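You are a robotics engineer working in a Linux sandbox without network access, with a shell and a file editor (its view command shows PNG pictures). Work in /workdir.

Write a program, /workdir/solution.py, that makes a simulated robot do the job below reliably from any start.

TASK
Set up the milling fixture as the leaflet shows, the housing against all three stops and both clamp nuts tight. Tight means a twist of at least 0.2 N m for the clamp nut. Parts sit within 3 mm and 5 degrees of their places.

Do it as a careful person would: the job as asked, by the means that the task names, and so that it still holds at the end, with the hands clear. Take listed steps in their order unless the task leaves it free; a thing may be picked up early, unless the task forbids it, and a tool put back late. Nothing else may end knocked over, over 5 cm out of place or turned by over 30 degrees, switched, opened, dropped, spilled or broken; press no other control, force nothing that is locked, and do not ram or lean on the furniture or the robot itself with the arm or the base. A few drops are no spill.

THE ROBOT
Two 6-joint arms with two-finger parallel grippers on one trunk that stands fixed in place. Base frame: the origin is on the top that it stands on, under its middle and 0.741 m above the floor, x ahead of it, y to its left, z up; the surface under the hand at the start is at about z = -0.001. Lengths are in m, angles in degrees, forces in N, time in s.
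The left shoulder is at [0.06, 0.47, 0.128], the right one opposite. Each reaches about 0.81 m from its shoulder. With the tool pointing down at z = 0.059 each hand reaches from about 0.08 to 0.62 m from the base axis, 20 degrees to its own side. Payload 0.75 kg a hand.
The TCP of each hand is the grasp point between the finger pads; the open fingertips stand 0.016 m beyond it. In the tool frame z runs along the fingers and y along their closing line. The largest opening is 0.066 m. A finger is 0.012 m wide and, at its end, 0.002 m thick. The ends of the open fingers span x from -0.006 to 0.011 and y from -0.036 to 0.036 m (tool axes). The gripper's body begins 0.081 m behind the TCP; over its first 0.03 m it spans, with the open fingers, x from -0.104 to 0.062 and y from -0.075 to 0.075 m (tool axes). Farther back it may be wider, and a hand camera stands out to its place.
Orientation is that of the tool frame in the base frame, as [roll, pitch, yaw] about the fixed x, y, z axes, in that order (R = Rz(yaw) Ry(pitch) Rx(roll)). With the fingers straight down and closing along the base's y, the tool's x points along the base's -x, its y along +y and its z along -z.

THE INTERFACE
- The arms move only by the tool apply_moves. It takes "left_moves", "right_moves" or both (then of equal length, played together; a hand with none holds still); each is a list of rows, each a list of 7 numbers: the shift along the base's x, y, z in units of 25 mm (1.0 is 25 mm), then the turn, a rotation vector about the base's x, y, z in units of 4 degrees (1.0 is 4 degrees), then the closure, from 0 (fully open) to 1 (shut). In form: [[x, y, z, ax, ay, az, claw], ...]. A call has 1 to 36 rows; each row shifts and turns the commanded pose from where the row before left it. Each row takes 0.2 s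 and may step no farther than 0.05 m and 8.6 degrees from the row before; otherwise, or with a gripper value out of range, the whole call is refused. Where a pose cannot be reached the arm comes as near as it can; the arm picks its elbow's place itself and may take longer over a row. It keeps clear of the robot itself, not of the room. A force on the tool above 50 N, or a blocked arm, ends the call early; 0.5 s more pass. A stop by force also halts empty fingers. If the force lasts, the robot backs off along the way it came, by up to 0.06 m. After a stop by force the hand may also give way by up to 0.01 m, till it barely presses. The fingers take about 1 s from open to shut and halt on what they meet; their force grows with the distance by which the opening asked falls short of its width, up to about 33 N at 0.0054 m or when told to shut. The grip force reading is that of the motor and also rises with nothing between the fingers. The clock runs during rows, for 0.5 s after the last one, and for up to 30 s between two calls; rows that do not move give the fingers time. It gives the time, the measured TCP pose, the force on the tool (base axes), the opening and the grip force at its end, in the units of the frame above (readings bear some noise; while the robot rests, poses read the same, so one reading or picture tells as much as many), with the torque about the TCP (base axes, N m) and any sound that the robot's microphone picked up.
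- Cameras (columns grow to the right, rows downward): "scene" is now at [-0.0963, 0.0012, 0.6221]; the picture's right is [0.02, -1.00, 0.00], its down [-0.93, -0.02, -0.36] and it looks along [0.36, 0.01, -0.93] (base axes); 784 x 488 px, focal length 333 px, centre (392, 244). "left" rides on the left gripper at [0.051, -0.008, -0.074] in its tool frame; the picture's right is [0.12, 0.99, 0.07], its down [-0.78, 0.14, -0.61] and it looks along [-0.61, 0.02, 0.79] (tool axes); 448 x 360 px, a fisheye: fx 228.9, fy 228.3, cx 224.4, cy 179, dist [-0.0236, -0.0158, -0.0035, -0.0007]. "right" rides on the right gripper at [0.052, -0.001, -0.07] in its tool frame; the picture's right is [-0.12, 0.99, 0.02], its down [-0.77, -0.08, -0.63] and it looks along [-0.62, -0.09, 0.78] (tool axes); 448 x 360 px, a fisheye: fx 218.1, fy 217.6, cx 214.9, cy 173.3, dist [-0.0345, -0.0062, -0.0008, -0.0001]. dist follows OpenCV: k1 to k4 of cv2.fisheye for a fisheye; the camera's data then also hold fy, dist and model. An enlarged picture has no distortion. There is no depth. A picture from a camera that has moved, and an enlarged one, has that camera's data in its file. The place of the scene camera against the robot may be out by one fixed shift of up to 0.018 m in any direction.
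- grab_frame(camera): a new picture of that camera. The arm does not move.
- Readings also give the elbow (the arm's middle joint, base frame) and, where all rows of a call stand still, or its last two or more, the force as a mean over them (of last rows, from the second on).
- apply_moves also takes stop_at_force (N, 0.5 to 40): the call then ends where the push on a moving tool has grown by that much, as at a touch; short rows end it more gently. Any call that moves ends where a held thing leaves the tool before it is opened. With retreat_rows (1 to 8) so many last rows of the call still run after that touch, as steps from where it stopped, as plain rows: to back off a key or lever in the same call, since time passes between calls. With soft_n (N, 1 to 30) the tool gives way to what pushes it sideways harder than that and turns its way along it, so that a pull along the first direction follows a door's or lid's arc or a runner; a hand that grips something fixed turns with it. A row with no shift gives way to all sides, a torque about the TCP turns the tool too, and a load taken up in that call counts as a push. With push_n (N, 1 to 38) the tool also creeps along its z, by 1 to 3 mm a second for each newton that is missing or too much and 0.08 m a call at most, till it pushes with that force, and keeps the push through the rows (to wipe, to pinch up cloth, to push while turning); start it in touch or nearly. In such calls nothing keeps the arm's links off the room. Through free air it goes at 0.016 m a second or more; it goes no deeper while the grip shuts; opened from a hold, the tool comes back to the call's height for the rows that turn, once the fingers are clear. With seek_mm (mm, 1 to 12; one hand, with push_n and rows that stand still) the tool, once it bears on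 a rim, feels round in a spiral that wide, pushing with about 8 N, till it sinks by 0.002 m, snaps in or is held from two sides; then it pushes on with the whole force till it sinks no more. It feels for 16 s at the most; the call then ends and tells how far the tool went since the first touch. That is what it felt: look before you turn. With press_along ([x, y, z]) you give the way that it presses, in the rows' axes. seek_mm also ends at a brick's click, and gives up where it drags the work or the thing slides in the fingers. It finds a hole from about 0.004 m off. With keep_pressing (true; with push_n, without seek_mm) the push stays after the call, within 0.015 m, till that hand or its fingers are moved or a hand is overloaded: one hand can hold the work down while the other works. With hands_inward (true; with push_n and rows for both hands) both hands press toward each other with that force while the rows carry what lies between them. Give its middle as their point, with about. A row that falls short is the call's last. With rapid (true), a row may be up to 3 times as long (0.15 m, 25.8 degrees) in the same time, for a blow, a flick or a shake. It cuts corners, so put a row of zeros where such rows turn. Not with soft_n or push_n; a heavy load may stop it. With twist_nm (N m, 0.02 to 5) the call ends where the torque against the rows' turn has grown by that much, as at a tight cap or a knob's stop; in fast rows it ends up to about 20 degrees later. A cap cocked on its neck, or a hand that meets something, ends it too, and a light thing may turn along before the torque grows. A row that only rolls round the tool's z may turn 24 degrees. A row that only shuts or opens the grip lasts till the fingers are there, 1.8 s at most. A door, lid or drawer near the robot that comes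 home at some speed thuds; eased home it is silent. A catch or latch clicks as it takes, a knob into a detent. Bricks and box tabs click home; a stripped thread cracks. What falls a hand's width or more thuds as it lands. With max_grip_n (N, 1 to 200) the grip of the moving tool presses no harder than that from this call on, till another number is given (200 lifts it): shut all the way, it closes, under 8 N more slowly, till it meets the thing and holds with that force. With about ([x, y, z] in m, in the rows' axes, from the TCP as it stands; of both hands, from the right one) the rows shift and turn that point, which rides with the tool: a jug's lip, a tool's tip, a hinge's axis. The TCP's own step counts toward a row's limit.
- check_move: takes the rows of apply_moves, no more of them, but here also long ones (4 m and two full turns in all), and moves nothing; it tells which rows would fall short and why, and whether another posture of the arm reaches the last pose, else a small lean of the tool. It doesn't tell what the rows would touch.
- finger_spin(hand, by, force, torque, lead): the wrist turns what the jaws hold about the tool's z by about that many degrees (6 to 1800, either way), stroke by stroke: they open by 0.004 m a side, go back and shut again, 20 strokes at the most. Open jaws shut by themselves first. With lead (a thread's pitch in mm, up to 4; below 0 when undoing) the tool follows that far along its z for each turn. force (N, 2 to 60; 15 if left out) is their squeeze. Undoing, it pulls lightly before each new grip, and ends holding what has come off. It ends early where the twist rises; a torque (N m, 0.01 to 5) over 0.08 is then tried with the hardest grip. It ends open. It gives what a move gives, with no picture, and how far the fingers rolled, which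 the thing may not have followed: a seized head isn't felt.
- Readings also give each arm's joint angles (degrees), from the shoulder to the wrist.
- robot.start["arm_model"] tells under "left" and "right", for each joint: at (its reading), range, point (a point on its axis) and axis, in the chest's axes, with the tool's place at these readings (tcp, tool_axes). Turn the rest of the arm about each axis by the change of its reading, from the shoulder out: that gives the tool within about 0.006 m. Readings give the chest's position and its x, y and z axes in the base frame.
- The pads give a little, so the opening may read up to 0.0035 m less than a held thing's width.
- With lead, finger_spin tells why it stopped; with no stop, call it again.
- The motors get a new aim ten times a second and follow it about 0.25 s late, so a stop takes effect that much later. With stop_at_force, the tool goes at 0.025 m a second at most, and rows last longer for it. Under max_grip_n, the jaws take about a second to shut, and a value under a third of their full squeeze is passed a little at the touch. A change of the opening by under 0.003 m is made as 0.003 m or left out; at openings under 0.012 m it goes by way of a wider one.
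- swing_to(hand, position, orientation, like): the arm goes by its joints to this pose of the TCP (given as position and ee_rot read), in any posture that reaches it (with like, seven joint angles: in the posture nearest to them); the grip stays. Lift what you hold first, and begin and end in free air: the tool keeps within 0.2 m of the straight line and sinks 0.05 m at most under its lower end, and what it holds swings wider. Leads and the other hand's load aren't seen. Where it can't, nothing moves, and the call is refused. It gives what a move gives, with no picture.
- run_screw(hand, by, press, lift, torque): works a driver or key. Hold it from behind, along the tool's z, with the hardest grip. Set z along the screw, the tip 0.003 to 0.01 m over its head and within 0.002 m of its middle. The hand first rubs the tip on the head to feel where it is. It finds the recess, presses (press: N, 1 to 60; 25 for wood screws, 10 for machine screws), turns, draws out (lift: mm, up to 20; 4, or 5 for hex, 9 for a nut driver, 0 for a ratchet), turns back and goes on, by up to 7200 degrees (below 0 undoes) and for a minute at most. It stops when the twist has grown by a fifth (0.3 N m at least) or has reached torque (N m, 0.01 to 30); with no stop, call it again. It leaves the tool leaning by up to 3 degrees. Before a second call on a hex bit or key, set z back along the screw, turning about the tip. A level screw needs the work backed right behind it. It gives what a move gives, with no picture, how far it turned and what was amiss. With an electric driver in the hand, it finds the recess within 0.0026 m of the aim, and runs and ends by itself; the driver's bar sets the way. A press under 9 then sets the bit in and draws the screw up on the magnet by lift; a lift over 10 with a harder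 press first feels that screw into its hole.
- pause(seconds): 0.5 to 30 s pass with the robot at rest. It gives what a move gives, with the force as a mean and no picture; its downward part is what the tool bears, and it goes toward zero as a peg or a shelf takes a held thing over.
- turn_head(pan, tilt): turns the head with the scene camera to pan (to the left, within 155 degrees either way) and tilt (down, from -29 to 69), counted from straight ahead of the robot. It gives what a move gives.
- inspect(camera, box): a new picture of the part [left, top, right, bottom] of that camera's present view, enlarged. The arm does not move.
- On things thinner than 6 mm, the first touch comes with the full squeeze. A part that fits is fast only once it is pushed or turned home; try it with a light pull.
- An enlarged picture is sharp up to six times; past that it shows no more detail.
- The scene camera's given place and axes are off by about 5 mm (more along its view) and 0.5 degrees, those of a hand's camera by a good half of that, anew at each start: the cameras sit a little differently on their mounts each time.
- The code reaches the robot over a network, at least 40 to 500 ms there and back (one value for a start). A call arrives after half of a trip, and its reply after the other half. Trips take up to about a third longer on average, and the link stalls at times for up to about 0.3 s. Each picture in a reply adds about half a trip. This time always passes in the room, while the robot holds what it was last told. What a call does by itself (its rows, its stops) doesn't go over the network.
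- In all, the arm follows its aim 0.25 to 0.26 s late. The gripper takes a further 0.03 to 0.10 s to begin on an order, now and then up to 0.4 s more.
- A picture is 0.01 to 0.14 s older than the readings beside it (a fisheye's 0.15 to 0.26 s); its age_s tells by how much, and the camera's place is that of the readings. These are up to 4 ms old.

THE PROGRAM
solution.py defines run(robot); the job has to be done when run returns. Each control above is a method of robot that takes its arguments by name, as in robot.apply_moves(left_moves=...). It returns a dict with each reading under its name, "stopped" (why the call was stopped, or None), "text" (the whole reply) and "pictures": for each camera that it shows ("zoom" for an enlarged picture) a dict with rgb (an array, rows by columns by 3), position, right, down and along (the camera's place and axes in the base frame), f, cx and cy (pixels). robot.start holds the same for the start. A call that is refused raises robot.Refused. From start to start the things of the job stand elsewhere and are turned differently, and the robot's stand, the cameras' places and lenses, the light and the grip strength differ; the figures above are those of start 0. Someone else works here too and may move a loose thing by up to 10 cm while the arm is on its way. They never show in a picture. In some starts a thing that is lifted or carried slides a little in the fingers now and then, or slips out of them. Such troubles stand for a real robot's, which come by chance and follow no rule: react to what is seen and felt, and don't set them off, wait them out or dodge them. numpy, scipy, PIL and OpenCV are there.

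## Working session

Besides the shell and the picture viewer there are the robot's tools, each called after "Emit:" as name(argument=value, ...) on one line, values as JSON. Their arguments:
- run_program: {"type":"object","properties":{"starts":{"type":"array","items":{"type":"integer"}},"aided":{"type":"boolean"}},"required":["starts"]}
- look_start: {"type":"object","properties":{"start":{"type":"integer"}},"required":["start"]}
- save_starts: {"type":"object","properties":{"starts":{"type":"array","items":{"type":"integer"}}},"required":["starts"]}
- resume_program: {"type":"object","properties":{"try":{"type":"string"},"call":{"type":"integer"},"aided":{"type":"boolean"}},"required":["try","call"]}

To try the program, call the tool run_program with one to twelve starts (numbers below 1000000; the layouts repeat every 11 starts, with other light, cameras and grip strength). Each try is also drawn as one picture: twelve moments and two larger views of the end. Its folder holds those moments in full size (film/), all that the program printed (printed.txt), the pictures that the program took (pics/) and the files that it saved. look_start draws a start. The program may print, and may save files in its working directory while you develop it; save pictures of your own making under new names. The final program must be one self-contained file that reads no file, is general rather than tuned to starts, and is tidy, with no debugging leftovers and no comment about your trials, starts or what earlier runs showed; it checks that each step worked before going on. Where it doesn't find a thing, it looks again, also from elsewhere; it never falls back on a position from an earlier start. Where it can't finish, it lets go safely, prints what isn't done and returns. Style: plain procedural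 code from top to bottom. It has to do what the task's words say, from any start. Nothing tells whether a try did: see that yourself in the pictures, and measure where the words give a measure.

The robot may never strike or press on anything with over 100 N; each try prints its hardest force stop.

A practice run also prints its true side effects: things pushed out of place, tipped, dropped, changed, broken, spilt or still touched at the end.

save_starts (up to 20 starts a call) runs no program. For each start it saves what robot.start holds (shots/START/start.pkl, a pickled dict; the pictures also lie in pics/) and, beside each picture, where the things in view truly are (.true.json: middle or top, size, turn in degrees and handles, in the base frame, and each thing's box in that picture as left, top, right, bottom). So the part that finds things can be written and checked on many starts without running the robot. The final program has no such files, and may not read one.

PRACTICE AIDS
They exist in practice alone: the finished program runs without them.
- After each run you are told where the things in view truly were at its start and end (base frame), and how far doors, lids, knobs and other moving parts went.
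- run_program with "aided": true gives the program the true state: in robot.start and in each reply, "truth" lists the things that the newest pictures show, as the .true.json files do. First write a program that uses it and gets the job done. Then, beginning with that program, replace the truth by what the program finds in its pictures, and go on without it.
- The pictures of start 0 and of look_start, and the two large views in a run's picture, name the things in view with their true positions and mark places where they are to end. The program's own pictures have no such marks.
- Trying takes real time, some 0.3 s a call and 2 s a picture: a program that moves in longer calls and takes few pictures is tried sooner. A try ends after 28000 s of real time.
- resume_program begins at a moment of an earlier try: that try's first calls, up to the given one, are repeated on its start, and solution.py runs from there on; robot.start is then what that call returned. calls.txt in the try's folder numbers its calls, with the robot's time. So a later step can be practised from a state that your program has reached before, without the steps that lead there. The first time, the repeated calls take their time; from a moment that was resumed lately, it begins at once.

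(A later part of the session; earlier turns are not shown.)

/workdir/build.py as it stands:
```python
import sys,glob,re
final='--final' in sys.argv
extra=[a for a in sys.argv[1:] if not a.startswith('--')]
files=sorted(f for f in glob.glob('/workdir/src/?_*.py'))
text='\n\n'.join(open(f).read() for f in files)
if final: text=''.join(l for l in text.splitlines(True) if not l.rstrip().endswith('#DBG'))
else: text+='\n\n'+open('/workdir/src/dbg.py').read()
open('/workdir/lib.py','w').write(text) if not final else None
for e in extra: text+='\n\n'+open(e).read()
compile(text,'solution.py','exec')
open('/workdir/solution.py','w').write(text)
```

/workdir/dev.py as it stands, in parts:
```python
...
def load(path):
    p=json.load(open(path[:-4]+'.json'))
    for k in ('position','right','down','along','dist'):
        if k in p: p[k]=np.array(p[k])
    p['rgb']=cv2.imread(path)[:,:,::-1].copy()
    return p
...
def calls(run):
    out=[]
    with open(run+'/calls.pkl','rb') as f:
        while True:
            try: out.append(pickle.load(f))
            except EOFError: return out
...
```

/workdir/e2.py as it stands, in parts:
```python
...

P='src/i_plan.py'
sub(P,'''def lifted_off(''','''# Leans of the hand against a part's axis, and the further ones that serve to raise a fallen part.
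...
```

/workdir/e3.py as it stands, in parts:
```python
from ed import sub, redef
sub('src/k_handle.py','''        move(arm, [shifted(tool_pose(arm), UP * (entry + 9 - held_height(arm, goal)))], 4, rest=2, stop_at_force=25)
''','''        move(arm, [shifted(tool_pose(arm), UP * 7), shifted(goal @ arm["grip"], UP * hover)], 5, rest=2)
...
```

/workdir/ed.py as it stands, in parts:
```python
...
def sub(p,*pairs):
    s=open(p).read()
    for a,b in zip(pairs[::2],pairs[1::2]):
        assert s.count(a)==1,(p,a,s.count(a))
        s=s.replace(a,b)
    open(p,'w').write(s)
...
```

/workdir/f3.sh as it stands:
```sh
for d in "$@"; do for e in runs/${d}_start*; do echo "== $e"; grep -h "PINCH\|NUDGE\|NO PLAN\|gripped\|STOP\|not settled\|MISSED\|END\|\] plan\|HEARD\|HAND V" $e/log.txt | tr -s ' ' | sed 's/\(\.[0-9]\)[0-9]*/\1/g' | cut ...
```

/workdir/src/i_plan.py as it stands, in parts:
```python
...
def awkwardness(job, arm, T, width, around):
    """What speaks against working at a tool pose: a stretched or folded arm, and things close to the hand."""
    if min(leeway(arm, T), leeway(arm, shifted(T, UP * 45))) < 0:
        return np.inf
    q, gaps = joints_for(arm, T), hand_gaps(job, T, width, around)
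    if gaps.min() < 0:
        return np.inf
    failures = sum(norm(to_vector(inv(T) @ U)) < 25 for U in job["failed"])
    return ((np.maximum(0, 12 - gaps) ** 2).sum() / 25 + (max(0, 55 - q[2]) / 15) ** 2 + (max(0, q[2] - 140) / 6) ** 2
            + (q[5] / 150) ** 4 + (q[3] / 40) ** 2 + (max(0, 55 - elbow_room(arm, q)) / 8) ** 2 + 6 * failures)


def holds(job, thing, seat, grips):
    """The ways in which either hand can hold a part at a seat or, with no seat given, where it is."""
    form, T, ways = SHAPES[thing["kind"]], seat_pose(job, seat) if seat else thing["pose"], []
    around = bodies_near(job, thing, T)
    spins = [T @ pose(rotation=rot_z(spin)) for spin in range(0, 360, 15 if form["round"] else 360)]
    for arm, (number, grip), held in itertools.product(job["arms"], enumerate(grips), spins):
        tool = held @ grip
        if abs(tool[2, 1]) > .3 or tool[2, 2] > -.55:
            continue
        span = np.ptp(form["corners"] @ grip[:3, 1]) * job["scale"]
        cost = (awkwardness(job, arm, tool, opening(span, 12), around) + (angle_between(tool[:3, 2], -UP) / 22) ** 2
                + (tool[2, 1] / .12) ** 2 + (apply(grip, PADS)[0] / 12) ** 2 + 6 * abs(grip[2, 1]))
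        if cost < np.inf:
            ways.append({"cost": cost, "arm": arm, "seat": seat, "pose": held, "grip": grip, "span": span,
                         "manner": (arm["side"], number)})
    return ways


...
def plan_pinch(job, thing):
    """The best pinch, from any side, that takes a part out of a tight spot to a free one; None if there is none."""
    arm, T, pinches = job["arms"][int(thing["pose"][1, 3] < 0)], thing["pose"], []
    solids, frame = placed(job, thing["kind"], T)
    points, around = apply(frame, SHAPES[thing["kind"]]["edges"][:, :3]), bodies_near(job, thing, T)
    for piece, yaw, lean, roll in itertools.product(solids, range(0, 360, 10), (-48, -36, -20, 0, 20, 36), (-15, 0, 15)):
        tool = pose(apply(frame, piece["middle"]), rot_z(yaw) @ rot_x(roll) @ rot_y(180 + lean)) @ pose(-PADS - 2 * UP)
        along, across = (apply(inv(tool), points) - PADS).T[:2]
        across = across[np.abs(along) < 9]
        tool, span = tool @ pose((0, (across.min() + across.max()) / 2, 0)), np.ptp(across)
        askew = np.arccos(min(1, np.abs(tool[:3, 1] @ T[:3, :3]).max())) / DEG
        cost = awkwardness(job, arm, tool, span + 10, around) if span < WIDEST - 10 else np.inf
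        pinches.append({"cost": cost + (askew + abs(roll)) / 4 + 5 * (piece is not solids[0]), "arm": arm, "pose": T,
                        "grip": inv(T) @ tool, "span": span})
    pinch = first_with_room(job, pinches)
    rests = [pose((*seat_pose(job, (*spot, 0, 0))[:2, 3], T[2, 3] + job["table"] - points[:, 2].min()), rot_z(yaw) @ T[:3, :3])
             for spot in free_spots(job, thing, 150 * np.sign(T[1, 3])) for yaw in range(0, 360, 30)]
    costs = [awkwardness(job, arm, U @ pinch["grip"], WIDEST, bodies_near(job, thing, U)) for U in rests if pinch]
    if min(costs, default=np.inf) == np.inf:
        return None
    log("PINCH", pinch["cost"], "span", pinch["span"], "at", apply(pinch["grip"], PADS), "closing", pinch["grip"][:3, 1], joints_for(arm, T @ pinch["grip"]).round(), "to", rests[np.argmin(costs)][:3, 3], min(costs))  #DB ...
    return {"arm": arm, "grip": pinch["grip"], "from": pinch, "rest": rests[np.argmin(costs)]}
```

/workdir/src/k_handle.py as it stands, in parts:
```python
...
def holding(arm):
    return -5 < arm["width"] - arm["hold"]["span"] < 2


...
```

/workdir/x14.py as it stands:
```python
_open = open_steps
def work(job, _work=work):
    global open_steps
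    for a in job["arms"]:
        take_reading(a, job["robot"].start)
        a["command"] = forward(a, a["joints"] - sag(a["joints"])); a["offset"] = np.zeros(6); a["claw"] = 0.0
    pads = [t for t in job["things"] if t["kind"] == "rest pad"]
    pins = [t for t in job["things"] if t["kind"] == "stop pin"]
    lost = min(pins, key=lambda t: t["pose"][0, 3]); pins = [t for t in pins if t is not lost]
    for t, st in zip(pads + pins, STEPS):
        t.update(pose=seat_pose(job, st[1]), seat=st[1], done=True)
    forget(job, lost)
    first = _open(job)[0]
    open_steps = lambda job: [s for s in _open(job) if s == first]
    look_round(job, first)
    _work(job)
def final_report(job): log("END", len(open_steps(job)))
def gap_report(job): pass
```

```bash
cd /workdir && N=50 bash f3.sh 047; grep -h "EXAMINE\|fit " runs/047_start51/log.txt | head -12 | cut -c1-170; grep -n "ARM_FOOT\|SOLE" src/b_shapes.py; ls runs/047_start51/film
```

```text
== runs/047_start51
[118 464s] NO PLAN stop pin 13 63 [187.8 434.6 3.7] up [-1. -0. 0.]
[159 464s] PINCH 10.6 span 18.5 at [-1.6 2.0 -8.8] closing [-0. -0.9 -0.1] [ 3. 16. 129. -12. 70. -9.] to [252. 98. 3.7] 3.7
[169 522s] gripped -10.1 [ 0.0 -1.2 0.3 0.1 -0.5 0.1] [ 2.3 -1.6 1.7]
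[213 631s] NO PLAN stop pin 10 63 [188.2 433.0 3.7] up [-1. 0. 0.]
[240 631s] PINCH 10.1 span 26.1 at [-1.8 -2.5 15.7] closing [-0. -0.8 -0.5] [-16. 1. 140. -3. 60. -3.] to [252. 98. 3.7] 2.4
[242 675s] STOP left , approached as far as the arm can: row 3 (row 3: the arm would meet the robot's body; short by 0.0 m and 0.0 degr
[285 779s] NO PLAN stop pin 12 63 [188.9 433.0 3.7 ] up [-1. 0. 0.]
[324 779s] PINCH 12.7 span 18.7 at [-1.8 3.7 -7.2] closing [-0. -0.9 -0.3] [-10. 4. 136. -5. 60. -6.] to [120. 170. 3.7] 2.4
[334 836s] gripped -10.3 [-0.4 -0.2 0.4 0.0 -0.2 0.0] [ 0.3 -0.3 0.9]
[370 941s] plan stop pin [188. 432. 4.] up [-1. 0. 0.] -> [-217. 21. -12. 90. 90. 0.] ('left', 22) lean 131 span 18 cost 43.6 [ -8. 20.
[372 977s] STOP left , approached as far as the arm can: row 3 (row 3: the arm would meet the robot's body; short by 0.0 m and 0.0 degr
[407 1078s] plan stop pin [188. 432. 4.] up [-1. -0. 0.] -> [-217. 21. -12. 90. 90. 0.] ('left', 22) lean 131 span 18 cost 49.6 [ -8. 2
[409 1114s] STOP left , approached as far as the arm can: row 3 (row 3: the arm would meet the robot's body; short by 0.0 m and 0.0 deg
[445 1216s] plan stop pin [188. 432. 4.] up [-1. -0. 0.] -> [-217. 21. -12. 90. 90. 0.] ('left', 22) lean 131 span 18 cost 55.6 [ -8. 2
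[447 1252s] STOP left , approached as far as the arm can: row 3 (row 3: the arm would meet the robot's body; short by 0.0 m and 0.0 deg
[482 1354s] plan stop pin [188. 432. 4.] up [-1. 0. 0.] -> [-354. -104. -12. 270. 90. 0.] ('left', 18) lean 105 span 18 cost 59.8 [-26.
[484 1390s] STOP left , approached as far as the arm can: row 3 (row 3: the arm would meet the robot's body; short by 0.0 m and 0.0 deg
[520 1491s] plan stop pin [188. 432. 4.] up [-1. -0. 0.] -> [-217. 21. -12. 90. 90. 0.] ('left', 22) lean 131 span 18 cost 61.6 [ -8. 2
[522 1527s] STOP left , approached as far as the arm can: row 3 (row 3: the arm would meet the robot's body; short by 0.0 m and 0.0 deg
[558 1629s] plan stop pin [188. 432. 4.] up [-1. 0. 0.] -> [-217. 21. -12. 90. 90. 0.] ('left', 22) lean 131 span 18 cost 67.6 [ -8. 20
[560 1665s] STOP left , approached as far as the arm can: row 3 (row 3: the arm would meet the robot's body; short by 0.0 m and 0.0 deg
[595 1767s] plan stop pin [187. 432. 4.] up [-1. 0. 0.] -> [-217. 21. -12. 90. 90. 0.] ('left', 22) lean 131 span 18 cost 73.6 [ -8. 20
[597 1803s] STOP left , approached as far as the arm can: row 3 (row 3: the arm would meet the robot's body; short by 0.0 m and 0.0 deg
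[631 1904s] plan stop pin [188. 432. 4.] up [-1. -0. 0.] -> [-354. -104. -12. 270. 90. 0.] ('left', 18) lean 105 span 18 cost 66.4 [-27
[633 1939s] STOP left , approached as far as the arm can: row 3 (row 3: the arm would meet the robot's body; short by 0.0 m and 0.0 deg
[668 2040s] plan stop pin [188. 432. 4.] up [-1. -0. 0.] -> [-217. 21. -12. 90. 90. 0.] ('left', 22) lean 131 span 18 cost 79.6 [ -8. 2
[670 2076s] STOP left , approached as far as the arm can: row 3 (row 3: the arm would meet the robot's body; short by 0.0 m and 0.0 deg
[702 2192s] END 1
[93 416s] EXAMINE strap [ 188.18 -517.79    0.4 ] [90, 93] TRUE[-3.2 -0.2 -0.4] tilt 0/0.0
[93 416s]    . fit 85.54 0.64 [ 185.44 -517.9     0.54] up [0.   0.01 1.  ] TRUE[-0.4 -0.1 -0.5] tilt 0/0.7
[93 416s]    . fit 85.53 0.64 [ 185.43 -517.9     0.53] up [0.   0.01 1.  ] TRUE[-0.4 -0.1 -0.5] tilt 0/0.7
[93 416s]    . fit 84.13 0.64 [ 185.4  -517.92    0.5 ] up [0. 0. 1.] TRUE[-0.4 -0.1 -0.5] tilt 0/0.0
[99 442s] EXAMINE stop pin [182.51 432.91   3.76] [97, 99] TRUE[-0.5 -0.9  0.2] tilt 90/90.0
[99 442s]    . fit 50.76 0.54 [182.47 431.51   3.79] up [-1. -0.  0.] TRUE[-0.5  0.5  0.2] tilt 90/90.0
[99 442s]    . fit 50.34 0.54 [182.47 431.51   3.78] up [-1.  0.  0.] TRUE[-0.5  0.5  0.2] tilt 90/90.0
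[99 442s]    . fit 39.57 0.54 [182.61 431.39   4.02] up [-1.    0.   -0.02] TRUE[-0.6  0.6 -0. ] tilt 90/91.0
[105 464s] EXAMINE heel post [326.32 246.52  27.74] [102, 105] TRUE[-1.3 -1.5  0.3] tilt 0/0.0
[105 464s]    . fit 86.06 0.73 [325.54 244.62  28.43] up [ 0. -0.  1.] TRUE[-0.5  0.4 -0.4] tilt 0/0.1
[105 464s]    . fit 85.70 0.73 [325.53 244.63  28.43] up [0. 0. 1.] TRUE[-0.5  0.4 -0.4] tilt 0/0.0
[105 464s]    . fit 85.55 0.73 [325.53 244.62  28.51] up [ 0. -0.  1.] TRUE[-0.5  0.4 -0.5] tilt 0/0.1
127:ARM_FOOT = [cuboid(-185, 0, -60, 60, -10, 70, 99), turned((96, -10), (96, 8)),
129:SOLE = [cuboid(-215, 102, -102, 102, -10, 8, 99)]
00_0s.png
01_48s.png
02_97s.png
03_157s.png
04_246s.png
05_405s.png
06_607s.png
07_883s.png
08_1109s.png
09_1385s.png
10_1759s.png
11_2192s.png
```

```bash
cd /workdir && python3 - <<'E'
import pickle,numpy as np
f=open('runs/047_start51/calls.pkl','rb'); C=[]
while True:
    try: C.append(pickle.load(f))
    except EOFError: break
for n,k,kw,out in C:
    if n in (240,241,242,369,370,371,372,373):
        print(n,k,np.round(kw.get('left_moves',kw.get('right_moves')),2).tolist()[-5:]); print('   ',out['text'][:520])
E
sed -n 122,131p src/b_shapes.py
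```

```text
240 check_move [[-1.33, 1.15, -0.47, 0.84, 1.13, 3.37, 0.0], [-1.46, 0.9, -0.43, 0.94, 1.15, 3.32, 0.0], [-0.0, 0.0, -0.81, 0.01, 0.0, 0.01, 0.0], [-0.01, 0.01, -1.74, 0.03, 0.01, 0.03, 0.0], [-0.34, 0.12, -0.12, 0.0, 0.01, 0.0, 0.0]]
    every row is in reach
241 apply_moves [[-0.62, 0.67, -0.04, 0.4, 0.58, 1.72, 0.39], [-0.66, 0.62, -0.04, 0.43, 0.58, 1.71, 0.39], [-0.69, 0.57, -0.04, 0.45, 0.58, 1.69, 0.39], [-0.72, 0.52, -0.04, 0.48, 0.59, 1.68, 0.39], [-0.75, 0.47, -0.04, 0.5, 0.6, 1.66, 0.39]]
    t: 674.1
left_position: [0.1767, 0.4276, 0.1349]
left_ee_rot: [-179.5, -20.2, 169.0]
left_ft_force: [2.3, -0.8, 0.2]
left_torque: [-0.02, -0.07, -0.04]
left_grip_width: 0.04
left_finger_force: 0.0
left_joint angles: [16.3, -28.5, 0.0, 137.6, 2.3, 91.1, 5.0]
left_elbow: [-0.027, 0.495, 0.42]
right_position: [0.27, -0.3999, 0.2697]
right_ee_rot: [179.1, -1.0, 178.6]
right_ft_force: [-0.7, -0.7, -1.7]
right_torque: [0.02, 0.0, 0.03]
right_grip_width: 0.0658
right_finger_force: 0.1
right_joint angles: [17.4, -25.0, 0.0
242 apply_moves [[-0.02, 0.01, -0.76, -0.03, 0.02, 0.01, 0.39], [-0.02, 0.01, -0.76, -0.02, 0.02, 0.01, 0.39], [-0.02, 0.01, -0.76, -0.02, 0.02, 0.01, 0.39], [0.0, 0.0, 0.0, -0.0, 0.0, 0.0, 0.39], [0.0, 0.0, 0.0, 0.0, 0.0, 0.0, 0.39]]
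    t: 675.4
left_position: [0.1748, 0.428, 0.0993]
left_ee_rot: [-179.6, -19.9, 169.5]
left_ft_force: [0.3, -0.2, 1.2]
left_torque: [0.02, 0.04, 0.02]
left_grip_width: 0.04
left_finger_force: 0.0
left_joint angles: [16.3, -25.9, 0.0, 143.0, 2.4, 82.7, 5.1]
left_elbow: [-0.014, 0.4922, 0.424]
left hand out of reach, approached as far as the arm can: row 3 (row 3: the arm would meet the robot's body; short by 0.019 m and 0.0 degrees)
right_position: [0.27, -0.3999, 0.2697]
right_ee_rot: [179.1, -1.0, 178.6]
right_ft_for
369 check_move [[-1.29, 1.17, -0.35, 1.46, 2.41, 3.84, 0.0], [-1.39, 0.81, -0.07, 1.52, 2.54, 3.64, 0.0], [-0.0, 0.0, -0.8, 0.01, 0.0, 0.01, 0.0], [-0.01, 0.0, -1.72, 0.03, 0.01, 0.02, 0.0], [-0.35, 0.1, -0.13, 0.01, 0.01, 0.0, 0.0]]
    every row is in reach
370 check_move [[-0.98, -2.11, -0.37, 2.4, -1.68, -6.95, 0.0], [-1.78, -2.31, -0.3, 2.32, -2.0, -7.0, 0.0], [0.01, -0.0, -0.8, 0.01, -0.01, 0.01, 0.0], [0.01, -0.0, -1.72, 0.01, -0.03, 0.02, 0.0], [-0.14, 0.33, -0.13, 0.01, -0.0, 0.0, 0.0]]
    every row is in reach
371 apply_moves [[-0.49, 0.52, -0.05, 0.57, 0.97, 1.57, 0.51], [-0.51, 0.49, -0.05, 0.59, 0.99, 1.54, 0.51], [-0.54, 0.45, -0.05, 0.6, 1.01, 1.5, 0.51], [-0.56, 0.41, -0.05, 0.61, 1.03, 1.46, 0.51], [-0.58, 0.37, -0.05, 0.61, 1.06, 1.42, 0.51]]
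    t: 975.4
left_position: [0.187, 0.4312, 0.1297]
left_ee_rot: [-178.2, -41.3, 177.8]
left_ft_force: [2.4, -0.3, 0.2]
left_torque: [-0.02, -0.07, -0.06]
left_grip_width: 0.0319
left_finger_force: 0.1
left_joint angles: [8.2, -10.4, 0.0, 131.4, 5.9, 100.0, 5.5]
left_elbow: [0.0639, 0.4691, 0.434]
right_position: [0.2672, -0.3983, 0.2697]
right_ee_rot: [179.1, -0.9, 178.9]
right_ft_force: [-0.9, -1.1, -3.7]
right_torque: [0.02, -0.05, 0.04]
right_grip_width: 0.0658
right_finger_force: 0.2
right_joint angles: [18.0, -25
372 apply_moves [[-0.0, -0.0, -0.76, -0.01, 0.04, 0.03, 0.51], [-0.0, -0.0, -0.76, -0.0, 0.04, 0.02, 0.51], [-0.0, -0.0, -0.76, 0.01, 0.04, 0.02, 0.51], [0.0, 0.0, 0.0, -0.0, 0.0, 0.0, 0.51], [0.0, 0.0, 0.0, 0.0, 0.0, 0.0, 0.51]]
    t: 976.7
left_position: [0.1856, 0.4317, 0.0915]
left_ee_rot: [-178.4, -41.2, 178.8]
left_ft_force: [0.6, -0.9, 1.5]
left_torque: [0.03, 0.07, 0.06]
left_grip_width: 0.0319
left_finger_force: 0.0
left_joint angles: [7.8, -5.9, 0.0, 135.4, 6.0, 91.4, 5.1]
left_elbow: [0.0879, 0.466, 0.433]
left hand out of reach, approached as far as the arm can: row 3 (row 3: the arm would meet the robot's body; short by 0.018 m and 0.0 degrees)
right_position: [0.2672, -0.3983, 0.2697]
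right_ee_rot: [179.1, -0.9, 178.9]
right_ft_f
373 apply_moves [[0.04, -0.02, 0.86, -0.0, -0.16, 0.02, 0.51], [0.04, -0.02, 0.86, 0.0, -0.16, 0.01, 0.51]]
    t: 977.9
left_position: [0.1847, 0.4318, 0.13]
left_ee_rot: [-178.0, -41.3, 178.3]
left_ft_force: [-0.5, -0.5, -2.0]
left_torque: [-0.02, -0.03, -0.02]
left_grip_width: 0.0319
left_finger_force: 0.0
left_joint angles: [7.8, -10.9, 0.0, 131.8, 6.1, 100.1, 5.6]
left_elbow: [0.0619, 0.47, 0.434]
right_position: [0.2672, -0.3983, 0.2697]
right_ee_rot: [179.1, -0.9, 178.9]
right_ft_force: [-1.4, -0.5, -2.7]
right_torque: [-0.02, 0.0, 0.06]
right_grip_width: 0.0658
right_finger_force: 0.0
right_joint angles: [18.0, -25.5
            ("nut", (-82, 0, 61, 0)), ("nut", (82, 0, 61, 0))])

# The mast and the feet of the arms, in the base frame.
MAST = [turned((50, 0), (50, 45)), turned((32, 45), (32, 110)),
        solid(oblong(-22, 22, -22, 22, 110), oblong(-118, -74, -22, 22, 470), spacing=99)]
ARM_FOOT = [cuboid(-185, 0, -60, 60, -10, 70, 99), turned((96, -10), (96, 8)),
            turned((80, 8), (80, 80)), turned((60, 80), (60, 170))]
SOLE = [cuboid(-215, 102, -102, 102, -10, 8, 99)]
FLOOR = [cuboid(-60, 60, -60, 60, -20, 0, 99)]
```

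View /workdir/runs/047_start51/film/06_607s.png

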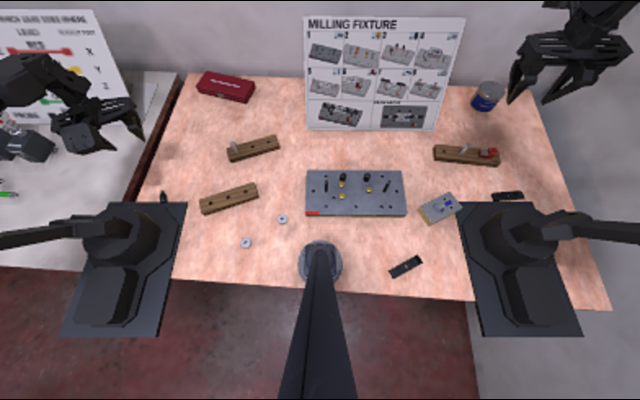

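```bash
cd /workdir && python3 - <<'E'
from ed import sub
sub('src/k_handle.py','''    return -5 < arm["width"] - arm["hold"]["span"] < 2''','''    return arm["hold"]["least span"] < arm["width"] < arm["hold"]["span"] + 2''')
sub('src/i_plan.py','''                         "manner": (arm["side"], number)})''','''                         "least span": span - 5, "manner": (arm["side"], number)})''')
sub('src/i_plan.py','''"grip": inv(T) @ tool, "span": span})''','''"grip": inv(T) @ tool, "span": span, "least span": 4})''')
sub('src/i_plan.py','''+ 6 * failures)''','''+ 6 * failures ** 2)''')
E
cat ed.py | head -20; grep -n '"hold"\]\|"span"' src/l_nut.py src/j_look.py; grep -n "failures" src/*.py; python3 build.py x14.py
```

```text
import re
def sub(p,*pairs):
    s=open(p).read()
    for a,b in zip(pairs[::2],pairs[1::2]):
        assert s.count(a)==1,(p,a,s.count(a))
        s=s.replace(a,b)
    open(p,'w').write(s)
def redef(p,name,new):
    s=open(p).read();a=s.index('def %s('%name);m=re.search(r'\n\n\n(?=\S)',s[a:]);b=a+m.start()+1 if m else len(s)
    s=s[:a]+(new.strip('\n')+'\n'+s[b:] if new else s[b+2:])
    open(p,'w').write(s.rstrip('\n')+'\n')
src/l_nut.py:31:    set_opening(arm, opening(arm["hold"]["span"], 14))
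src/i_plan.py:82:    failures = sum(norm(to_vector(inv(T) @ U)) < 25 for U in job["failed"])
src/i_plan.py:84:            + (q[5] / 150) ** 4 + (q[3] / 40) ** 2 + (max(0, 55 - elbow_room(arm, q)) / 8) ** 2 + 6 * failures ** 2)
```

Emit:
resume_program(try="037_start51", call=289, aided=true)

```text
start 51: the program ran to its end; ended at 712 s after 174 calls; force stops 0; side effects: none; picture: runs/048_start51/film.png
truly, at the start (base frame, m): fixture plate middle [0.193, -0.095, 0.035], turned -90.0 degrees; rest pad middle [0.342, 0.198, 0.013], turned -14.0 degrees; rest pad middle [0.178, 0.245, 0.013], turned 45.0 degrees; rest pad middle [0.195, 0.2, 0.013], turned 0.0 degrees; stop pin middle [0.359, 0.153, 0.02], turned -19.0 degrees; stop pin middle [0.323, -0.364, 0.02], turned 107.0 degrees; stop pin middle [0.161, 0.29, 0.02], turned 120.0 degrees; heel post middle [0.325, 0.243, 0.028], turned -64.0 degrees; heel post middle [0.317, -0.411, 0.028], turned 65.0 degrees; setting block middle [0.308, -0.478, 0.021], turned 82.0 degrees; bearing housing middle [0.143, -0.316, 0.009], turned -63.0 degrees; strap clamp middle [-0.005, -0.21, 0.0], turned -63.0 degrees; strap clamp middle [0.185, -0.518, 0.0], turned -85.0 degrees; clamp nut middle [0.052, 0.187, 0.002], turned -54.0 degrees; clamp nut middle [0.116, 0.099, 0.002], turned -62.0 degrees; heel block middle [0.315, -0.431, 0.004], turned -98.0 degrees
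truly, at the end (base frame, m): fixture plate middle [0.193, -0.095, 0.035], turned -90.0 degrees; rest pad middle [0.193, -0.131, 0.015], turned -14.0 degrees; rest pad middle [0.175, -0.058, 0.015], turned -45.0 degrees; rest pad middle [0.21, -0.059, 0.015], turned -45.0 degrees; stop pin middle [0.229, -0.062, 0.022], turned 41.0 degrees; stop pin middle [0.229, -0.127, 0.022], turned 77.0 degrees; stop pin middle [0.173, -0.037, 0.022], turned -131.0 degrees; heel post middle [0.325, 0.245, 0.028], turned -65.0 degrees; heel post middle [0.317, -0.411, 0.028], turned 65.0 degrees; setting block middle [0.308, -0.478, 0.021], turned 82.0 degrees; bearing housing middle [0.143, -0.316, 0.009], turned -63.0 degrees; strap clamp middle [-0.005, -0.21, 0.0], turned -63.0 degrees; strap clamp middle [0.185, -0.518, 0.0], turned -85.0 degrees; clamp nut middle [0.052, 0.187, 0.002], turned -54.0 degrees; clamp nut middle [0.116, 0.099, 0.002], turned -62.0 degrees; heel block middle [0.315, -0.431, 0.004], turned -98.0 degrees
```

```bash
cd /workdir && bash f3.sh 048; python3 build.py --final && python3 chk.py; cp solution.py final_049.py; rm -rf src_049; cp -r src src_049; wc solution.py; grep -n "DBG\|log(\|trace(\|open(\|pickle\|truth" solution.py
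```

```text
== runs/048_start51
[118 464s] NO PLAN stop pin 13 63 [187.9 434.6 3.7] up [-1. 0. 0.]
[157 464s] PINCH 10.5 span 18.5 at [-1.6 1.9 -8.8] closing [-0. -0.9 -0.1] [ 3. 16. 129. -12. 70. -9.] to [252. 98. 3.7] 3.7
[167 520s] gripped -10.1 [-0.5 -1.5 1.8 0.0 0.2 0.0] [ 2.3 -2.1 0.8]
[214 646s] plan stop pin [251. 97. 4.] up [-1. -0. 0.] -> [-60. -21. 0. 0.] ('left', 10) lean 49 span 18 cost 24.1 [ -83. 40. 90. 43. 6
[221 669s] gripped -1.3 [ 1.0 0.6 1.6 -0.1 -0.3 -0.1] [-0.3 -0.3 3.1]
[235 688s] MISSED 1 11.3
[251 712s] END 0
solid shadows {'sides'}
cuboid shadows {'z0', 'z1'}
watch shadows {'sides'}
examine shadows {'sides'}
run undefined {'refusal'}
unused globals {'_', 'run'}
long lines []
 1951 12475 95473 solution.py
477:    view["tone"] = np.log(view["rgb"].astype(np.float32) + 20)
519:        fits = (np.abs(np.log(np.abs(factor))) < .2) & (np.abs(np.angle(factor)) <= turn * DEG)
```

```bash
cd /workdir && grep -hv "#DBG" src/b_shapes.py src/j_look.py src/l_nut.py
```

```text
# ---------------------------------------------------------------- shapes

def ring(radius, z, x=0.0, y=0.0):
    turn = np.arange(32) * np.pi / 16
    return np.c_[x + radius * np.cos(turn), y + radius * np.sin(turn), np.full(32, z)]


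def oblong(x0, x1, y0, y1, z):
    return np.array([(x0, y0, z), (x1, y0, z), (x1, y1, z), (x0, y1, z)], float)


def edge_points(a, b, normal, other, spacing):
    """Rows of point, direction and the normals of the two faces that meet along the edge from a to b."""
    count = max(1, round(norm(b - a) / spacing))
    return [np.r_[a + (b - a) * t, unit(b - a), normal, other] for t in (np.arange(count) + .5) / count]


def solid(*outlines, spacing=2.0):
    """A convex body through the given outlines: its faces and points along its edges."""
    outlines = np.array(outlines, float)
    middle = outlines.mean((0, 1))
    ahead = np.roll(outlines, -1, 1)
    sides = unit(np.cross(ahead[1:] - outlines[:-1], outlines[1:] - ahead[:-1]))
    caps = [np.broadcast_to(unit(np.cross(o[1] - o[0], o[2] - o[1])), (1, *o.shape)) for o in outlines[[0, -1]]]
    normals, anchors = np.concatenate([caps[0], sides, caps[1]]), np.concatenate([outlines[:1], outlines])
    normals = normals * np.sign(((anchors - middle) * normals).sum(-1, keepdims=True))
    edges = []
    for i, j in np.ndindex(outlines.shape[:2]):
        edges += edge_points(outlines[i, j], ahead[i, j], normals[i, j], normals[i + 1, j], spacing)
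        if i:
            edges += edge_points(outlines[i - 1, j], outlines[i, j], normals[i, j - 1], normals[i, j], spacing)
    corners = outlines.reshape(-1, 3)
    normals = np.unique(normals.reshape(-1, 3).round(6), axis=0)
    return {"normals": normals, "offsets": (corners @ normals.T).max(0), "edges": np.array(edges),
            "corners": corners, "middle": middle, "radius": norm(corners - middle, axis=1).max()}


def turned(*profile, x=0.0, y=0.0):
    return solid(*[ring(radius, z, x, y) for radius, z in profile])


def cuboid(x0, x1, y0, y1, z0, z1, spacing=2.0):
    return solid(oblong(x0, x1, y0, y1, z0), oblong(x0, x1, y0, y1, z1), spacing=spacing)


def mark(outline, normal=UP):
    """The edge of a bore or a label on a face."""
    return np.array([row for a, b in zip(outline, np.roll(outline, -1, 0)) for row in edge_points(a, b, normal, 0 * UP, 2)])


def shape(solids, marks=(), **facts):
    """A part's solids with the facts about it.

    spots: points and their colours; grips: places along x where it is held across y; grip_height: how low the
    fingertips go; twins: turns after which it looks much the same. For a part that has fallen, tumbles: the turns about
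    y and z at which it lies or leans; waist: the height at which it is held; crosswise: turns to its other grips.
    """
    corners = np.concatenate([s["corners"] for s in solids] + [edges[:, :3] for edges in marks])
    facts = {"grips": [0], "tumbles": [], "twins": [], "crosswise": [], "round": False, "pegged": False, **facts}
    return dict(facts, solids=solids, edges=np.concatenate([s["edges"] for s in solids] + list(marks)), corners=corners,
                middle=(corners.min(0) + corners.max(0)) / 2, size=norm(np.ptp(corners, axis=0)))


def shank(y=0.0):
    return turned((3.9, -13), (4.87, -12), (4.87, 0), y=y)


def pin(colour, *profile):
    height = profile[-1][1]
    return shape([turned(*profile), shank()], spots=[((0, 0, height - 2), colour)], round=True, pegged=True,
                 grip_height=max(2.7, height - 18), waist=max(6, height - 14), crosswise=[rot_x(90), rot_x(-90)],
                 tumbles=[(90, 0), (180, 0), (62, 0), (118, 0), (140, 0)])


PLATE_HEIGHT, RACK_HEIGHT, SHANK_LENGTH = 22, 20, 13
STUD_TOP, STUD_SHOULDER, NUT_TRAVEL, PITCH = 63, 52.5, 7, 1.25
TIGHT, MOST_TWIST = 0.2, 0.6
HOLE_RADIUS = 5.17
# The plate's frame lies in the middle of its top, x to the right and y away as seen from its front.
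HOLES = np.array([(x, y, 0) for x, y in (
    (-38, 18), (-38, -18), (38, 0), (-34, 38), (34, 38), (-60, -21), (-118, 0), (118, 0),
    (70, -48), (94, -48), (-82, 48), (82, 48), (-82, -48), (0, -48))], float)
# Middle and leeway of brightness, red against green and green against blue, counted from the plate's grey.
COLOURS = {"gold": ((-.33, .23, 1), (.45, .22, .65)), "black": ((-.9, 0, 0), (.52, .14, .14)),
           "grey": ((0, 0, 0), (.38, .09, .12)), "white": ((.5, 0, 0), (.6, .08, .1)),
           "red": ((-.6, 1.15, .4), (.7, .7, 1.2)), "blue": ((-.43, -.1, -.68), (.45, .25, .38))}
STRAP_SIDE = np.array([(-45.75, 0, .7), (44.75, 0, .7), (44.75, 0, 5.25), (28, 0, 11.8), (-45.75, 0, 11.8)])
LEAFLET_SIDE = np.array([(0, 0, 0), (0, 190, 0), (0, 150, 265)])
SHAPES = {
    "rest pad": pin("gold", (8, 0), (8, 11.5), (7.6, 12)),
    "stop pin": pin("black", (9.5, 0), (9.5, 21), (9.2, 22.6), (8.5, 24.4), (7.5, 26)),
    "heel post": pin("grey", (8, 0), (8, 41), (7, 42)),
    "housing": shape([cuboid(-50, 50, -28, 28, 0, 30, 3)],
                     [mark(ring(15, 30, -10)), mark(oblong(12, 33, -6, 6, 30)),
                      mark(ring(4.25, 30, 22, 14)[::2]), mark(ring(4.25, 30, 22, -14)[::2])],
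                     spots=[((22.5, 0, 30), "blue")], grip_height=12),
    "setting block": shape([cuboid(-10.7, 10.7, -19.8, -.2, 15.9, 27.3), cuboid(-10.7, 10.7, -19.8, 19.8, 0, 15.9),
                            shank(-12), shank(12)], [mark(oblong(-10, 10, 1, 19, 16))],
                           spots=[((0, -10, 24), "red")], pegged=True, grip_height=4, waist=9, crosswise=[rot_z(90)],
                           tumbles=[(90, 0), (90, 90), (90, 180), (90, 270), (180, 0), (149, 270)]),
    "strap": shape([solid(STRAP_SIDE - [0, 11.8, 0], STRAP_SIDE + [0, 11.8, 0], spacing=2.5)],
                   [mark(ring(5.25, 12)[::2]), mark(ring(5.25, 0)[::2], -UP)],
                   spots=[((x, 0, 8), "black") for x in (-36, -18, 18)], grips=[0, -20, 20, -36, 36], grip_height=2.7,
                   twins=[rot_z(180)], waist=6, crosswise=[rot_x(90)], tumbles=[(90, 90), (90, 180), (90, 270), (180, 0)]),
    "nut": shape([turned((14, 5.75), (14, 14.2), (13.2, 15)), turned((8.6, 0), (8.6, 5.75))],
                 [mark(ring(4.9, 15)), mark(ring(4.9, 0), -UP)],
                 spots=[(spot, "white") for spot in ring(9, 15)[::11]], round=True, grip_height=3.5, twins=[rot_y(180)],
                 waist=9.5, crosswise=[rot_x(90), rot_x(-90)], tumbles=[(90, 0), (180, 0)]),
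    "leaflet": shape([solid(LEAFLET_SIDE - [210, 0, 0], LEAFLET_SIDE + [210, 0, 0], spacing=10)],
                     spots=[((x, 23, 40), "white") for x in (-182, 182)]),
    "plate": shape([cuboid(-140, 140, -70, 70, -PLATE_HEIGHT, 0, 6)]
                   + [turned((5, 0), (5, 51), (4, 53), x=x) for x in (-82, 82)]
                   + [turned((3.9, 53), (3.9, 59.5), (2.7, STUD_TOP), x=x) for x in (-82, 82)],
                   [mark(ring(HOLE_RADIUS, 0, x, y)) for x, y, _ in HOLES] + [mark(oblong(-140, -100, -70, -62, 0))],
                   spots=[((-120, -66, 0), "red")]),
}
# The leaflet's steps in their order: each part and its seat in the plate's frame (x, y, z, turn).
# A nut's seat is where its thread takes; the one next to the side stop comes first, so as not to draw the housing off it.
STEPS = ([("rest pad", (*hole, 0)) for hole in HOLES[:3]] + [("stop pin", (*hole, 0)) for hole in HOLES[3:6]]
         + [("housing", (-.5, .5, 12, 0))] + [("heel post", (*hole, 0)) for hole in HOLES[6:8]]
         + [("setting block", (82, -48, 0, -90)), ("strap", (-82, 0, 42, 0)), ("strap", (82, 0, 42, 180)),
            ("nut", (-82, 0, 61, 0)), ("nut", (82, 0, 61, 0))])

# The mast and the feet of the arms, in the base frame.
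MAST = [turned((50, 0), (50, 45)), turned((32, 45), (32, 110)),
        solid(oblong(-22, 22, -22, 22, 110), oblong(-118, -74, -22, 22, 470), spacing=99)]
ARM_FOOT = [cuboid(-185, 0, -60, 60, -10, 70, 99), turned((96, -10), (96, 8)),
            turned((80, 8), (80, 80)), turned((60, 80), (60, 170))]
SOLE = [cuboid(-215, 102, -102, 102, -10, 8, 99)]
FLOOR = [cuboid(-60, 60, -60, 60, -20, 0, 99)]

# The gripper in the tool's frame. A finger is given as on the +y side with the jaws shut.
WIDEST = 66
FINGERTIPS = np.array([3.5, 0, 16.2])
PADS = FINGERTIPS - 5 * UP
FINGER_END = (oblong(-1.4, 8.5, 0, 1.55, 16.2), oblong(-15.8, 16.8, 3.95, 19.6, -25))
FINGER_ROOT = (oblong(-19, 20, 4, 23, -25), oblong(-28, 31, 4, 27, -38), oblong(-28, 31, 4, 27, -81))

HAND = [(oblong(*sides, z0), oblong(*sides, z1)) for *sides, z0, z1 in (
    (20, 66, -28, 28, -66, -105), (-28, 28, -75, 75, -81, -105), (-112, 0, -36, 36, -98, -145), (-35, 35, -40, 40, -105, -230))]


def fingers(width, sections):
    return [solid(*(np.array(outlines) + [0, width / 2, 0]) * [1, side, 1], spacing=1.0)
            for outlines in sections for side in (1, -1)]


def scaled(T, scale):
    return pose(T[:3, 3], T[:3, :3] * scale)
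# ---------------------------------------------------------------- close looks from the hand

def own_fingers(arm):
    return fingers(arm["width"], [FINGER_END, FINGER_ROOT]), tool_pose(arm)


def view_of(job, arm, kind, T, margin):
    corners = SHAPES[kind]["corners"] * job["scale"]
    return hand_view(arm, apply(T, box_corners(corners.min(0) - margin, corners.max(0) + margin)))


def look_at(job, arm, thing, reach):
    """Find a part that rests within reach of where it is believed to be, and note its pose.

    Tells whether it is there, and the way round that it was believed to be.
    """
    def best_fit(T):
        others, rough = [own_fingers(arm), *floor_under(T), *bodies(job, thing, racks=False)], []
        for turn in (-8, -4, 0, 4, 8) if shows_turn(form, T) else [0]:
            U = pose(T[:3, 3], rot_z(turn) @ T[:3, :3])
            scores = sweep(view, form, scaled(U, scale), others, shifts, 1)
            rough.append((scores.max(), shifted(U, shifts[scores.argmax()])))
        U = max(rough, key=lambda entry: entry[0])[1]
        return refine([(view, others)], form, U, scale, resting_freedom(form, U, 2, 3, .4), 1.5)

    form, scale = SHAPES[thing["kind"]], job["scale"]
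    view = view_of(job, arm, thing["kind"], thing["pose"], reach * .7)
    shifts, middle = ground((-reach, -reach), (reach + .1, reach + .1), 1), form["middle"] * scale
    found, score = best_fit(thing["pose"])
    for turn in [] if thing["examined"] else form["twins"]:
        if best_fit(thing["pose"] @ pose(middle, turn) @ pose(-middle))[1] > score + .06:
            score = 0
    if score > .38:
        thing["pose"] = found
    else:
        forget(job, thing)
    return score > .38


def forget(job, thing):
    job["last seen"][thing["kind"]] = thing["pose"]
    job["things"] = [other for other in job["things"] if other is not thing]


def grip_freedom(grip, shifts, turns):
    """The freedom of a part in the fingers, from its spread along and about the tool's axes."""
    axes, pads = grip[:3, :3], apply(grip, PADS)
    return np.block([[axes, np.cross(pads, axes.T).T * DEG], [0 * axes, axes]]) * np.r_[shifts, turns]


def fit_held(view, others, form, tool, grip, scale):
    """The pose of a part that was in a grip and may have slid down or swung in it, and how well that fits."""
    def best_fit(turns, across, shifts, tilt):
        steps = np.array([x * tool[:3, 0] - z * UP for x in across for z in np.arange(-5, 14, .7)])
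        rough = []
        for turn in turns:
            U = tool @ pose(PADS, rot_y(turn)) @ pose(-PADS) @ inv(grip)
            scores = sweep(view, form, scaled(U, scale), others, steps, .7) - .003 * norm(steps, axis=1)
            rough.append((scores.max(), shifted(U, steps[scores.argmax()])))
        U = max(rough, key=lambda entry: entry[0])[1]
        freedom = np.c_[grip_freedom(inv(U) @ tool, shifts, (.2, tilt, .3 * (not form["round"]))), on_a_top(U, 0, 0, 2)[:, 2]]
        return refine([(view, others)], form, U, scale, freedom, 1.3)

    slid = best_fit([0], [0], (.06, .15, .05), .3)
    swung = best_fit(range(-24, 25, 3), range(-4, 5), (.5, .3, .05), 1)
    loosely = refine([(view, others)], form, slid[0], scale, np.eye(6)[:, :3] * .6, 1.3)[1]
    return swung if swung[1] > max(slid[1] + .12, loosely + .05) else slid


def look_at_held(job, arm, resting=False):
    """See how the part sits in the fingers, before it is lifted or after. Tells whether it is still there."""
    kind, scale = arm["held"]["kind"], job["scale"]
    form = SHAPES[kind]
    view = view_of(job, arm, kind, tool_pose(arm) @ inv(arm["grip"]), 5)
    tool, others = tool_pose(arm), [own_fingers(arm), *bodies(job)]
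    if resting:
        T = tool @ inv(arm["grip"])
        freedom = grip_freedom(arm["grip"], (.6, .5, .1), (.3, .3, 1 - form["round"]))
        T, score = refine([(view, others + floor_under(T))], form, T, scale, freedom, 1.2)
    else:
        T, score = fit_held(view, others, form, tool, arm["grip"], scale)
    if score > .38:
        arm["grip"] = inv(T) @ tool
    return score > .38


def set_plate(job, plate):
    for thing in job["things"]:
        if thing["seat"]:
            thing["pose"] = plate @ inv(job["plate"]) @ thing["pose"]
    job["plate"] = plate


def look_at_seat(job, arm, seat):
    """Measure the plate anew from close to a seat. Tells whether it is about where it was."""
    others = [own_fingers(arm)] + [body for body in bodies(job) if body[0] is not SHAPES["plate"]["solids"]]
    if arm["held"]:
        others.append(placed(job, arm["held"]["kind"], tool_pose(arm) @ inv(arm["grip"])))
    view = hand_view(arm, apply(job["plate"], ring(95, 0, *seat[:2]) * job["scale"]))
    plate, score = refine([(view, others)], SHAPES["plate"], job["plate"], job["scale"], on_a_top(job["plate"], 2, .5, .5), 3)
    if score > .35:
        set_plate(job, plate)
    return score > .35
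# ---------------------------------------------------------------- the nuts

def stroke_from_here(job, carry, height):
    """Tool poses that turn the held nut clockwise as far as there is room, down its thread from a height over the seat."""
    arm, seat = carry["arm"], seat_pose(job, carry["seat"])
    goals = [seat @ spin @ arm["grip"] for spin in carry["stroke"]]
    rolls = [joints_for(arm, T)[5] - arm["joints"][5] for T in goals]
    return [shifted(T, UP * (height - PITCH * job["scale"] * roll / 360)) for T, roll in zip(goals, rolls) if roll > 5]


def start_nut(job, carry):
    """Turn the nut that rests on its stud and try it with a light pull. Tells whether its thread took."""
    arm, seat = carry["arm"], seat_pose(job, carry["seat"])
    move(arm, stroke_from_here(job, carry, held_height(arm, seat) - 2.5), touching=True, twist_nm=MOST_TWIST)
    here, height = tool_pose(arm), held_height(arm, seat)
    for rise in (1, 2.5, 4, 5.5):
        move(arm, [shifted(here, UP * rise)], touching=True)
        if held_height(arm, seat) > height + 1.5:
            return not move(arm, [shifted(here, UP * 12)], 3, rest=1, stop_at_force=18)
        if rise > 2 and arm["force"][2] < -10:
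            break
    return True


def grip_anew(job, carry, height):
    """Open, turn back and take the nut again. Tells whether the hand holds it."""
    arm, seat = carry["arm"], seat_pose(job, carry["seat"])
    move(arm, [shifted(tool_pose(arm), UP * .5)], touching=True)
    set_opening(arm, opening(arm["hold"]["span"], 14))
    arm["grip"] = shifted(grip_pose(job, "nut", 0, 0), UP * 2)
    goals = [shifted(seat @ spin @ arm["grip"], UP * height) for spin in carry["stroke"]]
    move(arm, [shifted(T, UP) for T in goals[:0:-1] if joints_for(arm, T)[5] < arm["joints"][5]] + goals[:1], rest=1)
    settle(arm, goals[0], (1.2, 1.4))
    set_opening(arm, 0)
    return holding(arm)


def tighten(job, nut, carry):
    """Run the nut down, in short bites once it bears, till it has stood the twist several times. Tells whether that is over."""
    def gained():
        return np.array(twists) - min(np.median(twists[:9]), .12)

    arm, seat = carry["arm"], seat_pose(job, carry["seat"])
    twists, tight = job["twists"].setdefault(carry["seat"], [0.0]), False
    for _ in range(30):
        height = -min(NUT_TRAVEL, PITCH * (.4 + len(twists) / 8.4)) * job["scale"]
        if tight or len(twists) > 120 or not grip_anew(job, carry, height):
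            break
        goals = stroke_from_here(job, carry, held_height(arm, seat))
        while goals and not tight:
            count = 1 if gained()[-2:].max() > TIGHT / 2 else 3
            free = move(arm, goals[:count], touching=True, twist_nm=MOST_TWIST)
            stalled = "torque grew" in (arm["reply"]["stopped"] or "")
            twists.append(MOST_TWIST if stalled else arm["reply"][arm["side"] + "_torque"][2])
            tight = (gained() > TIGHT).sum() >= 5 or (gained()[-2:] > 2 * TIGHT).all()
            astray = norm((tool_pose(arm) @ inv(arm["grip"]) - seat)[:2, 3])
            goals = goals[count:] if free and astray < (2.5 if gained()[-1] > TIGHT / 2 else 4) else []
    let_go(job, arm, "nut")
    nut["pose"] = shifted(seat, UP * height)
    if len(twists) > 120:
        print("Not done: the fingers slip on a nut before its twist is surely reached.")
    return tight or len(twists) > 120
```

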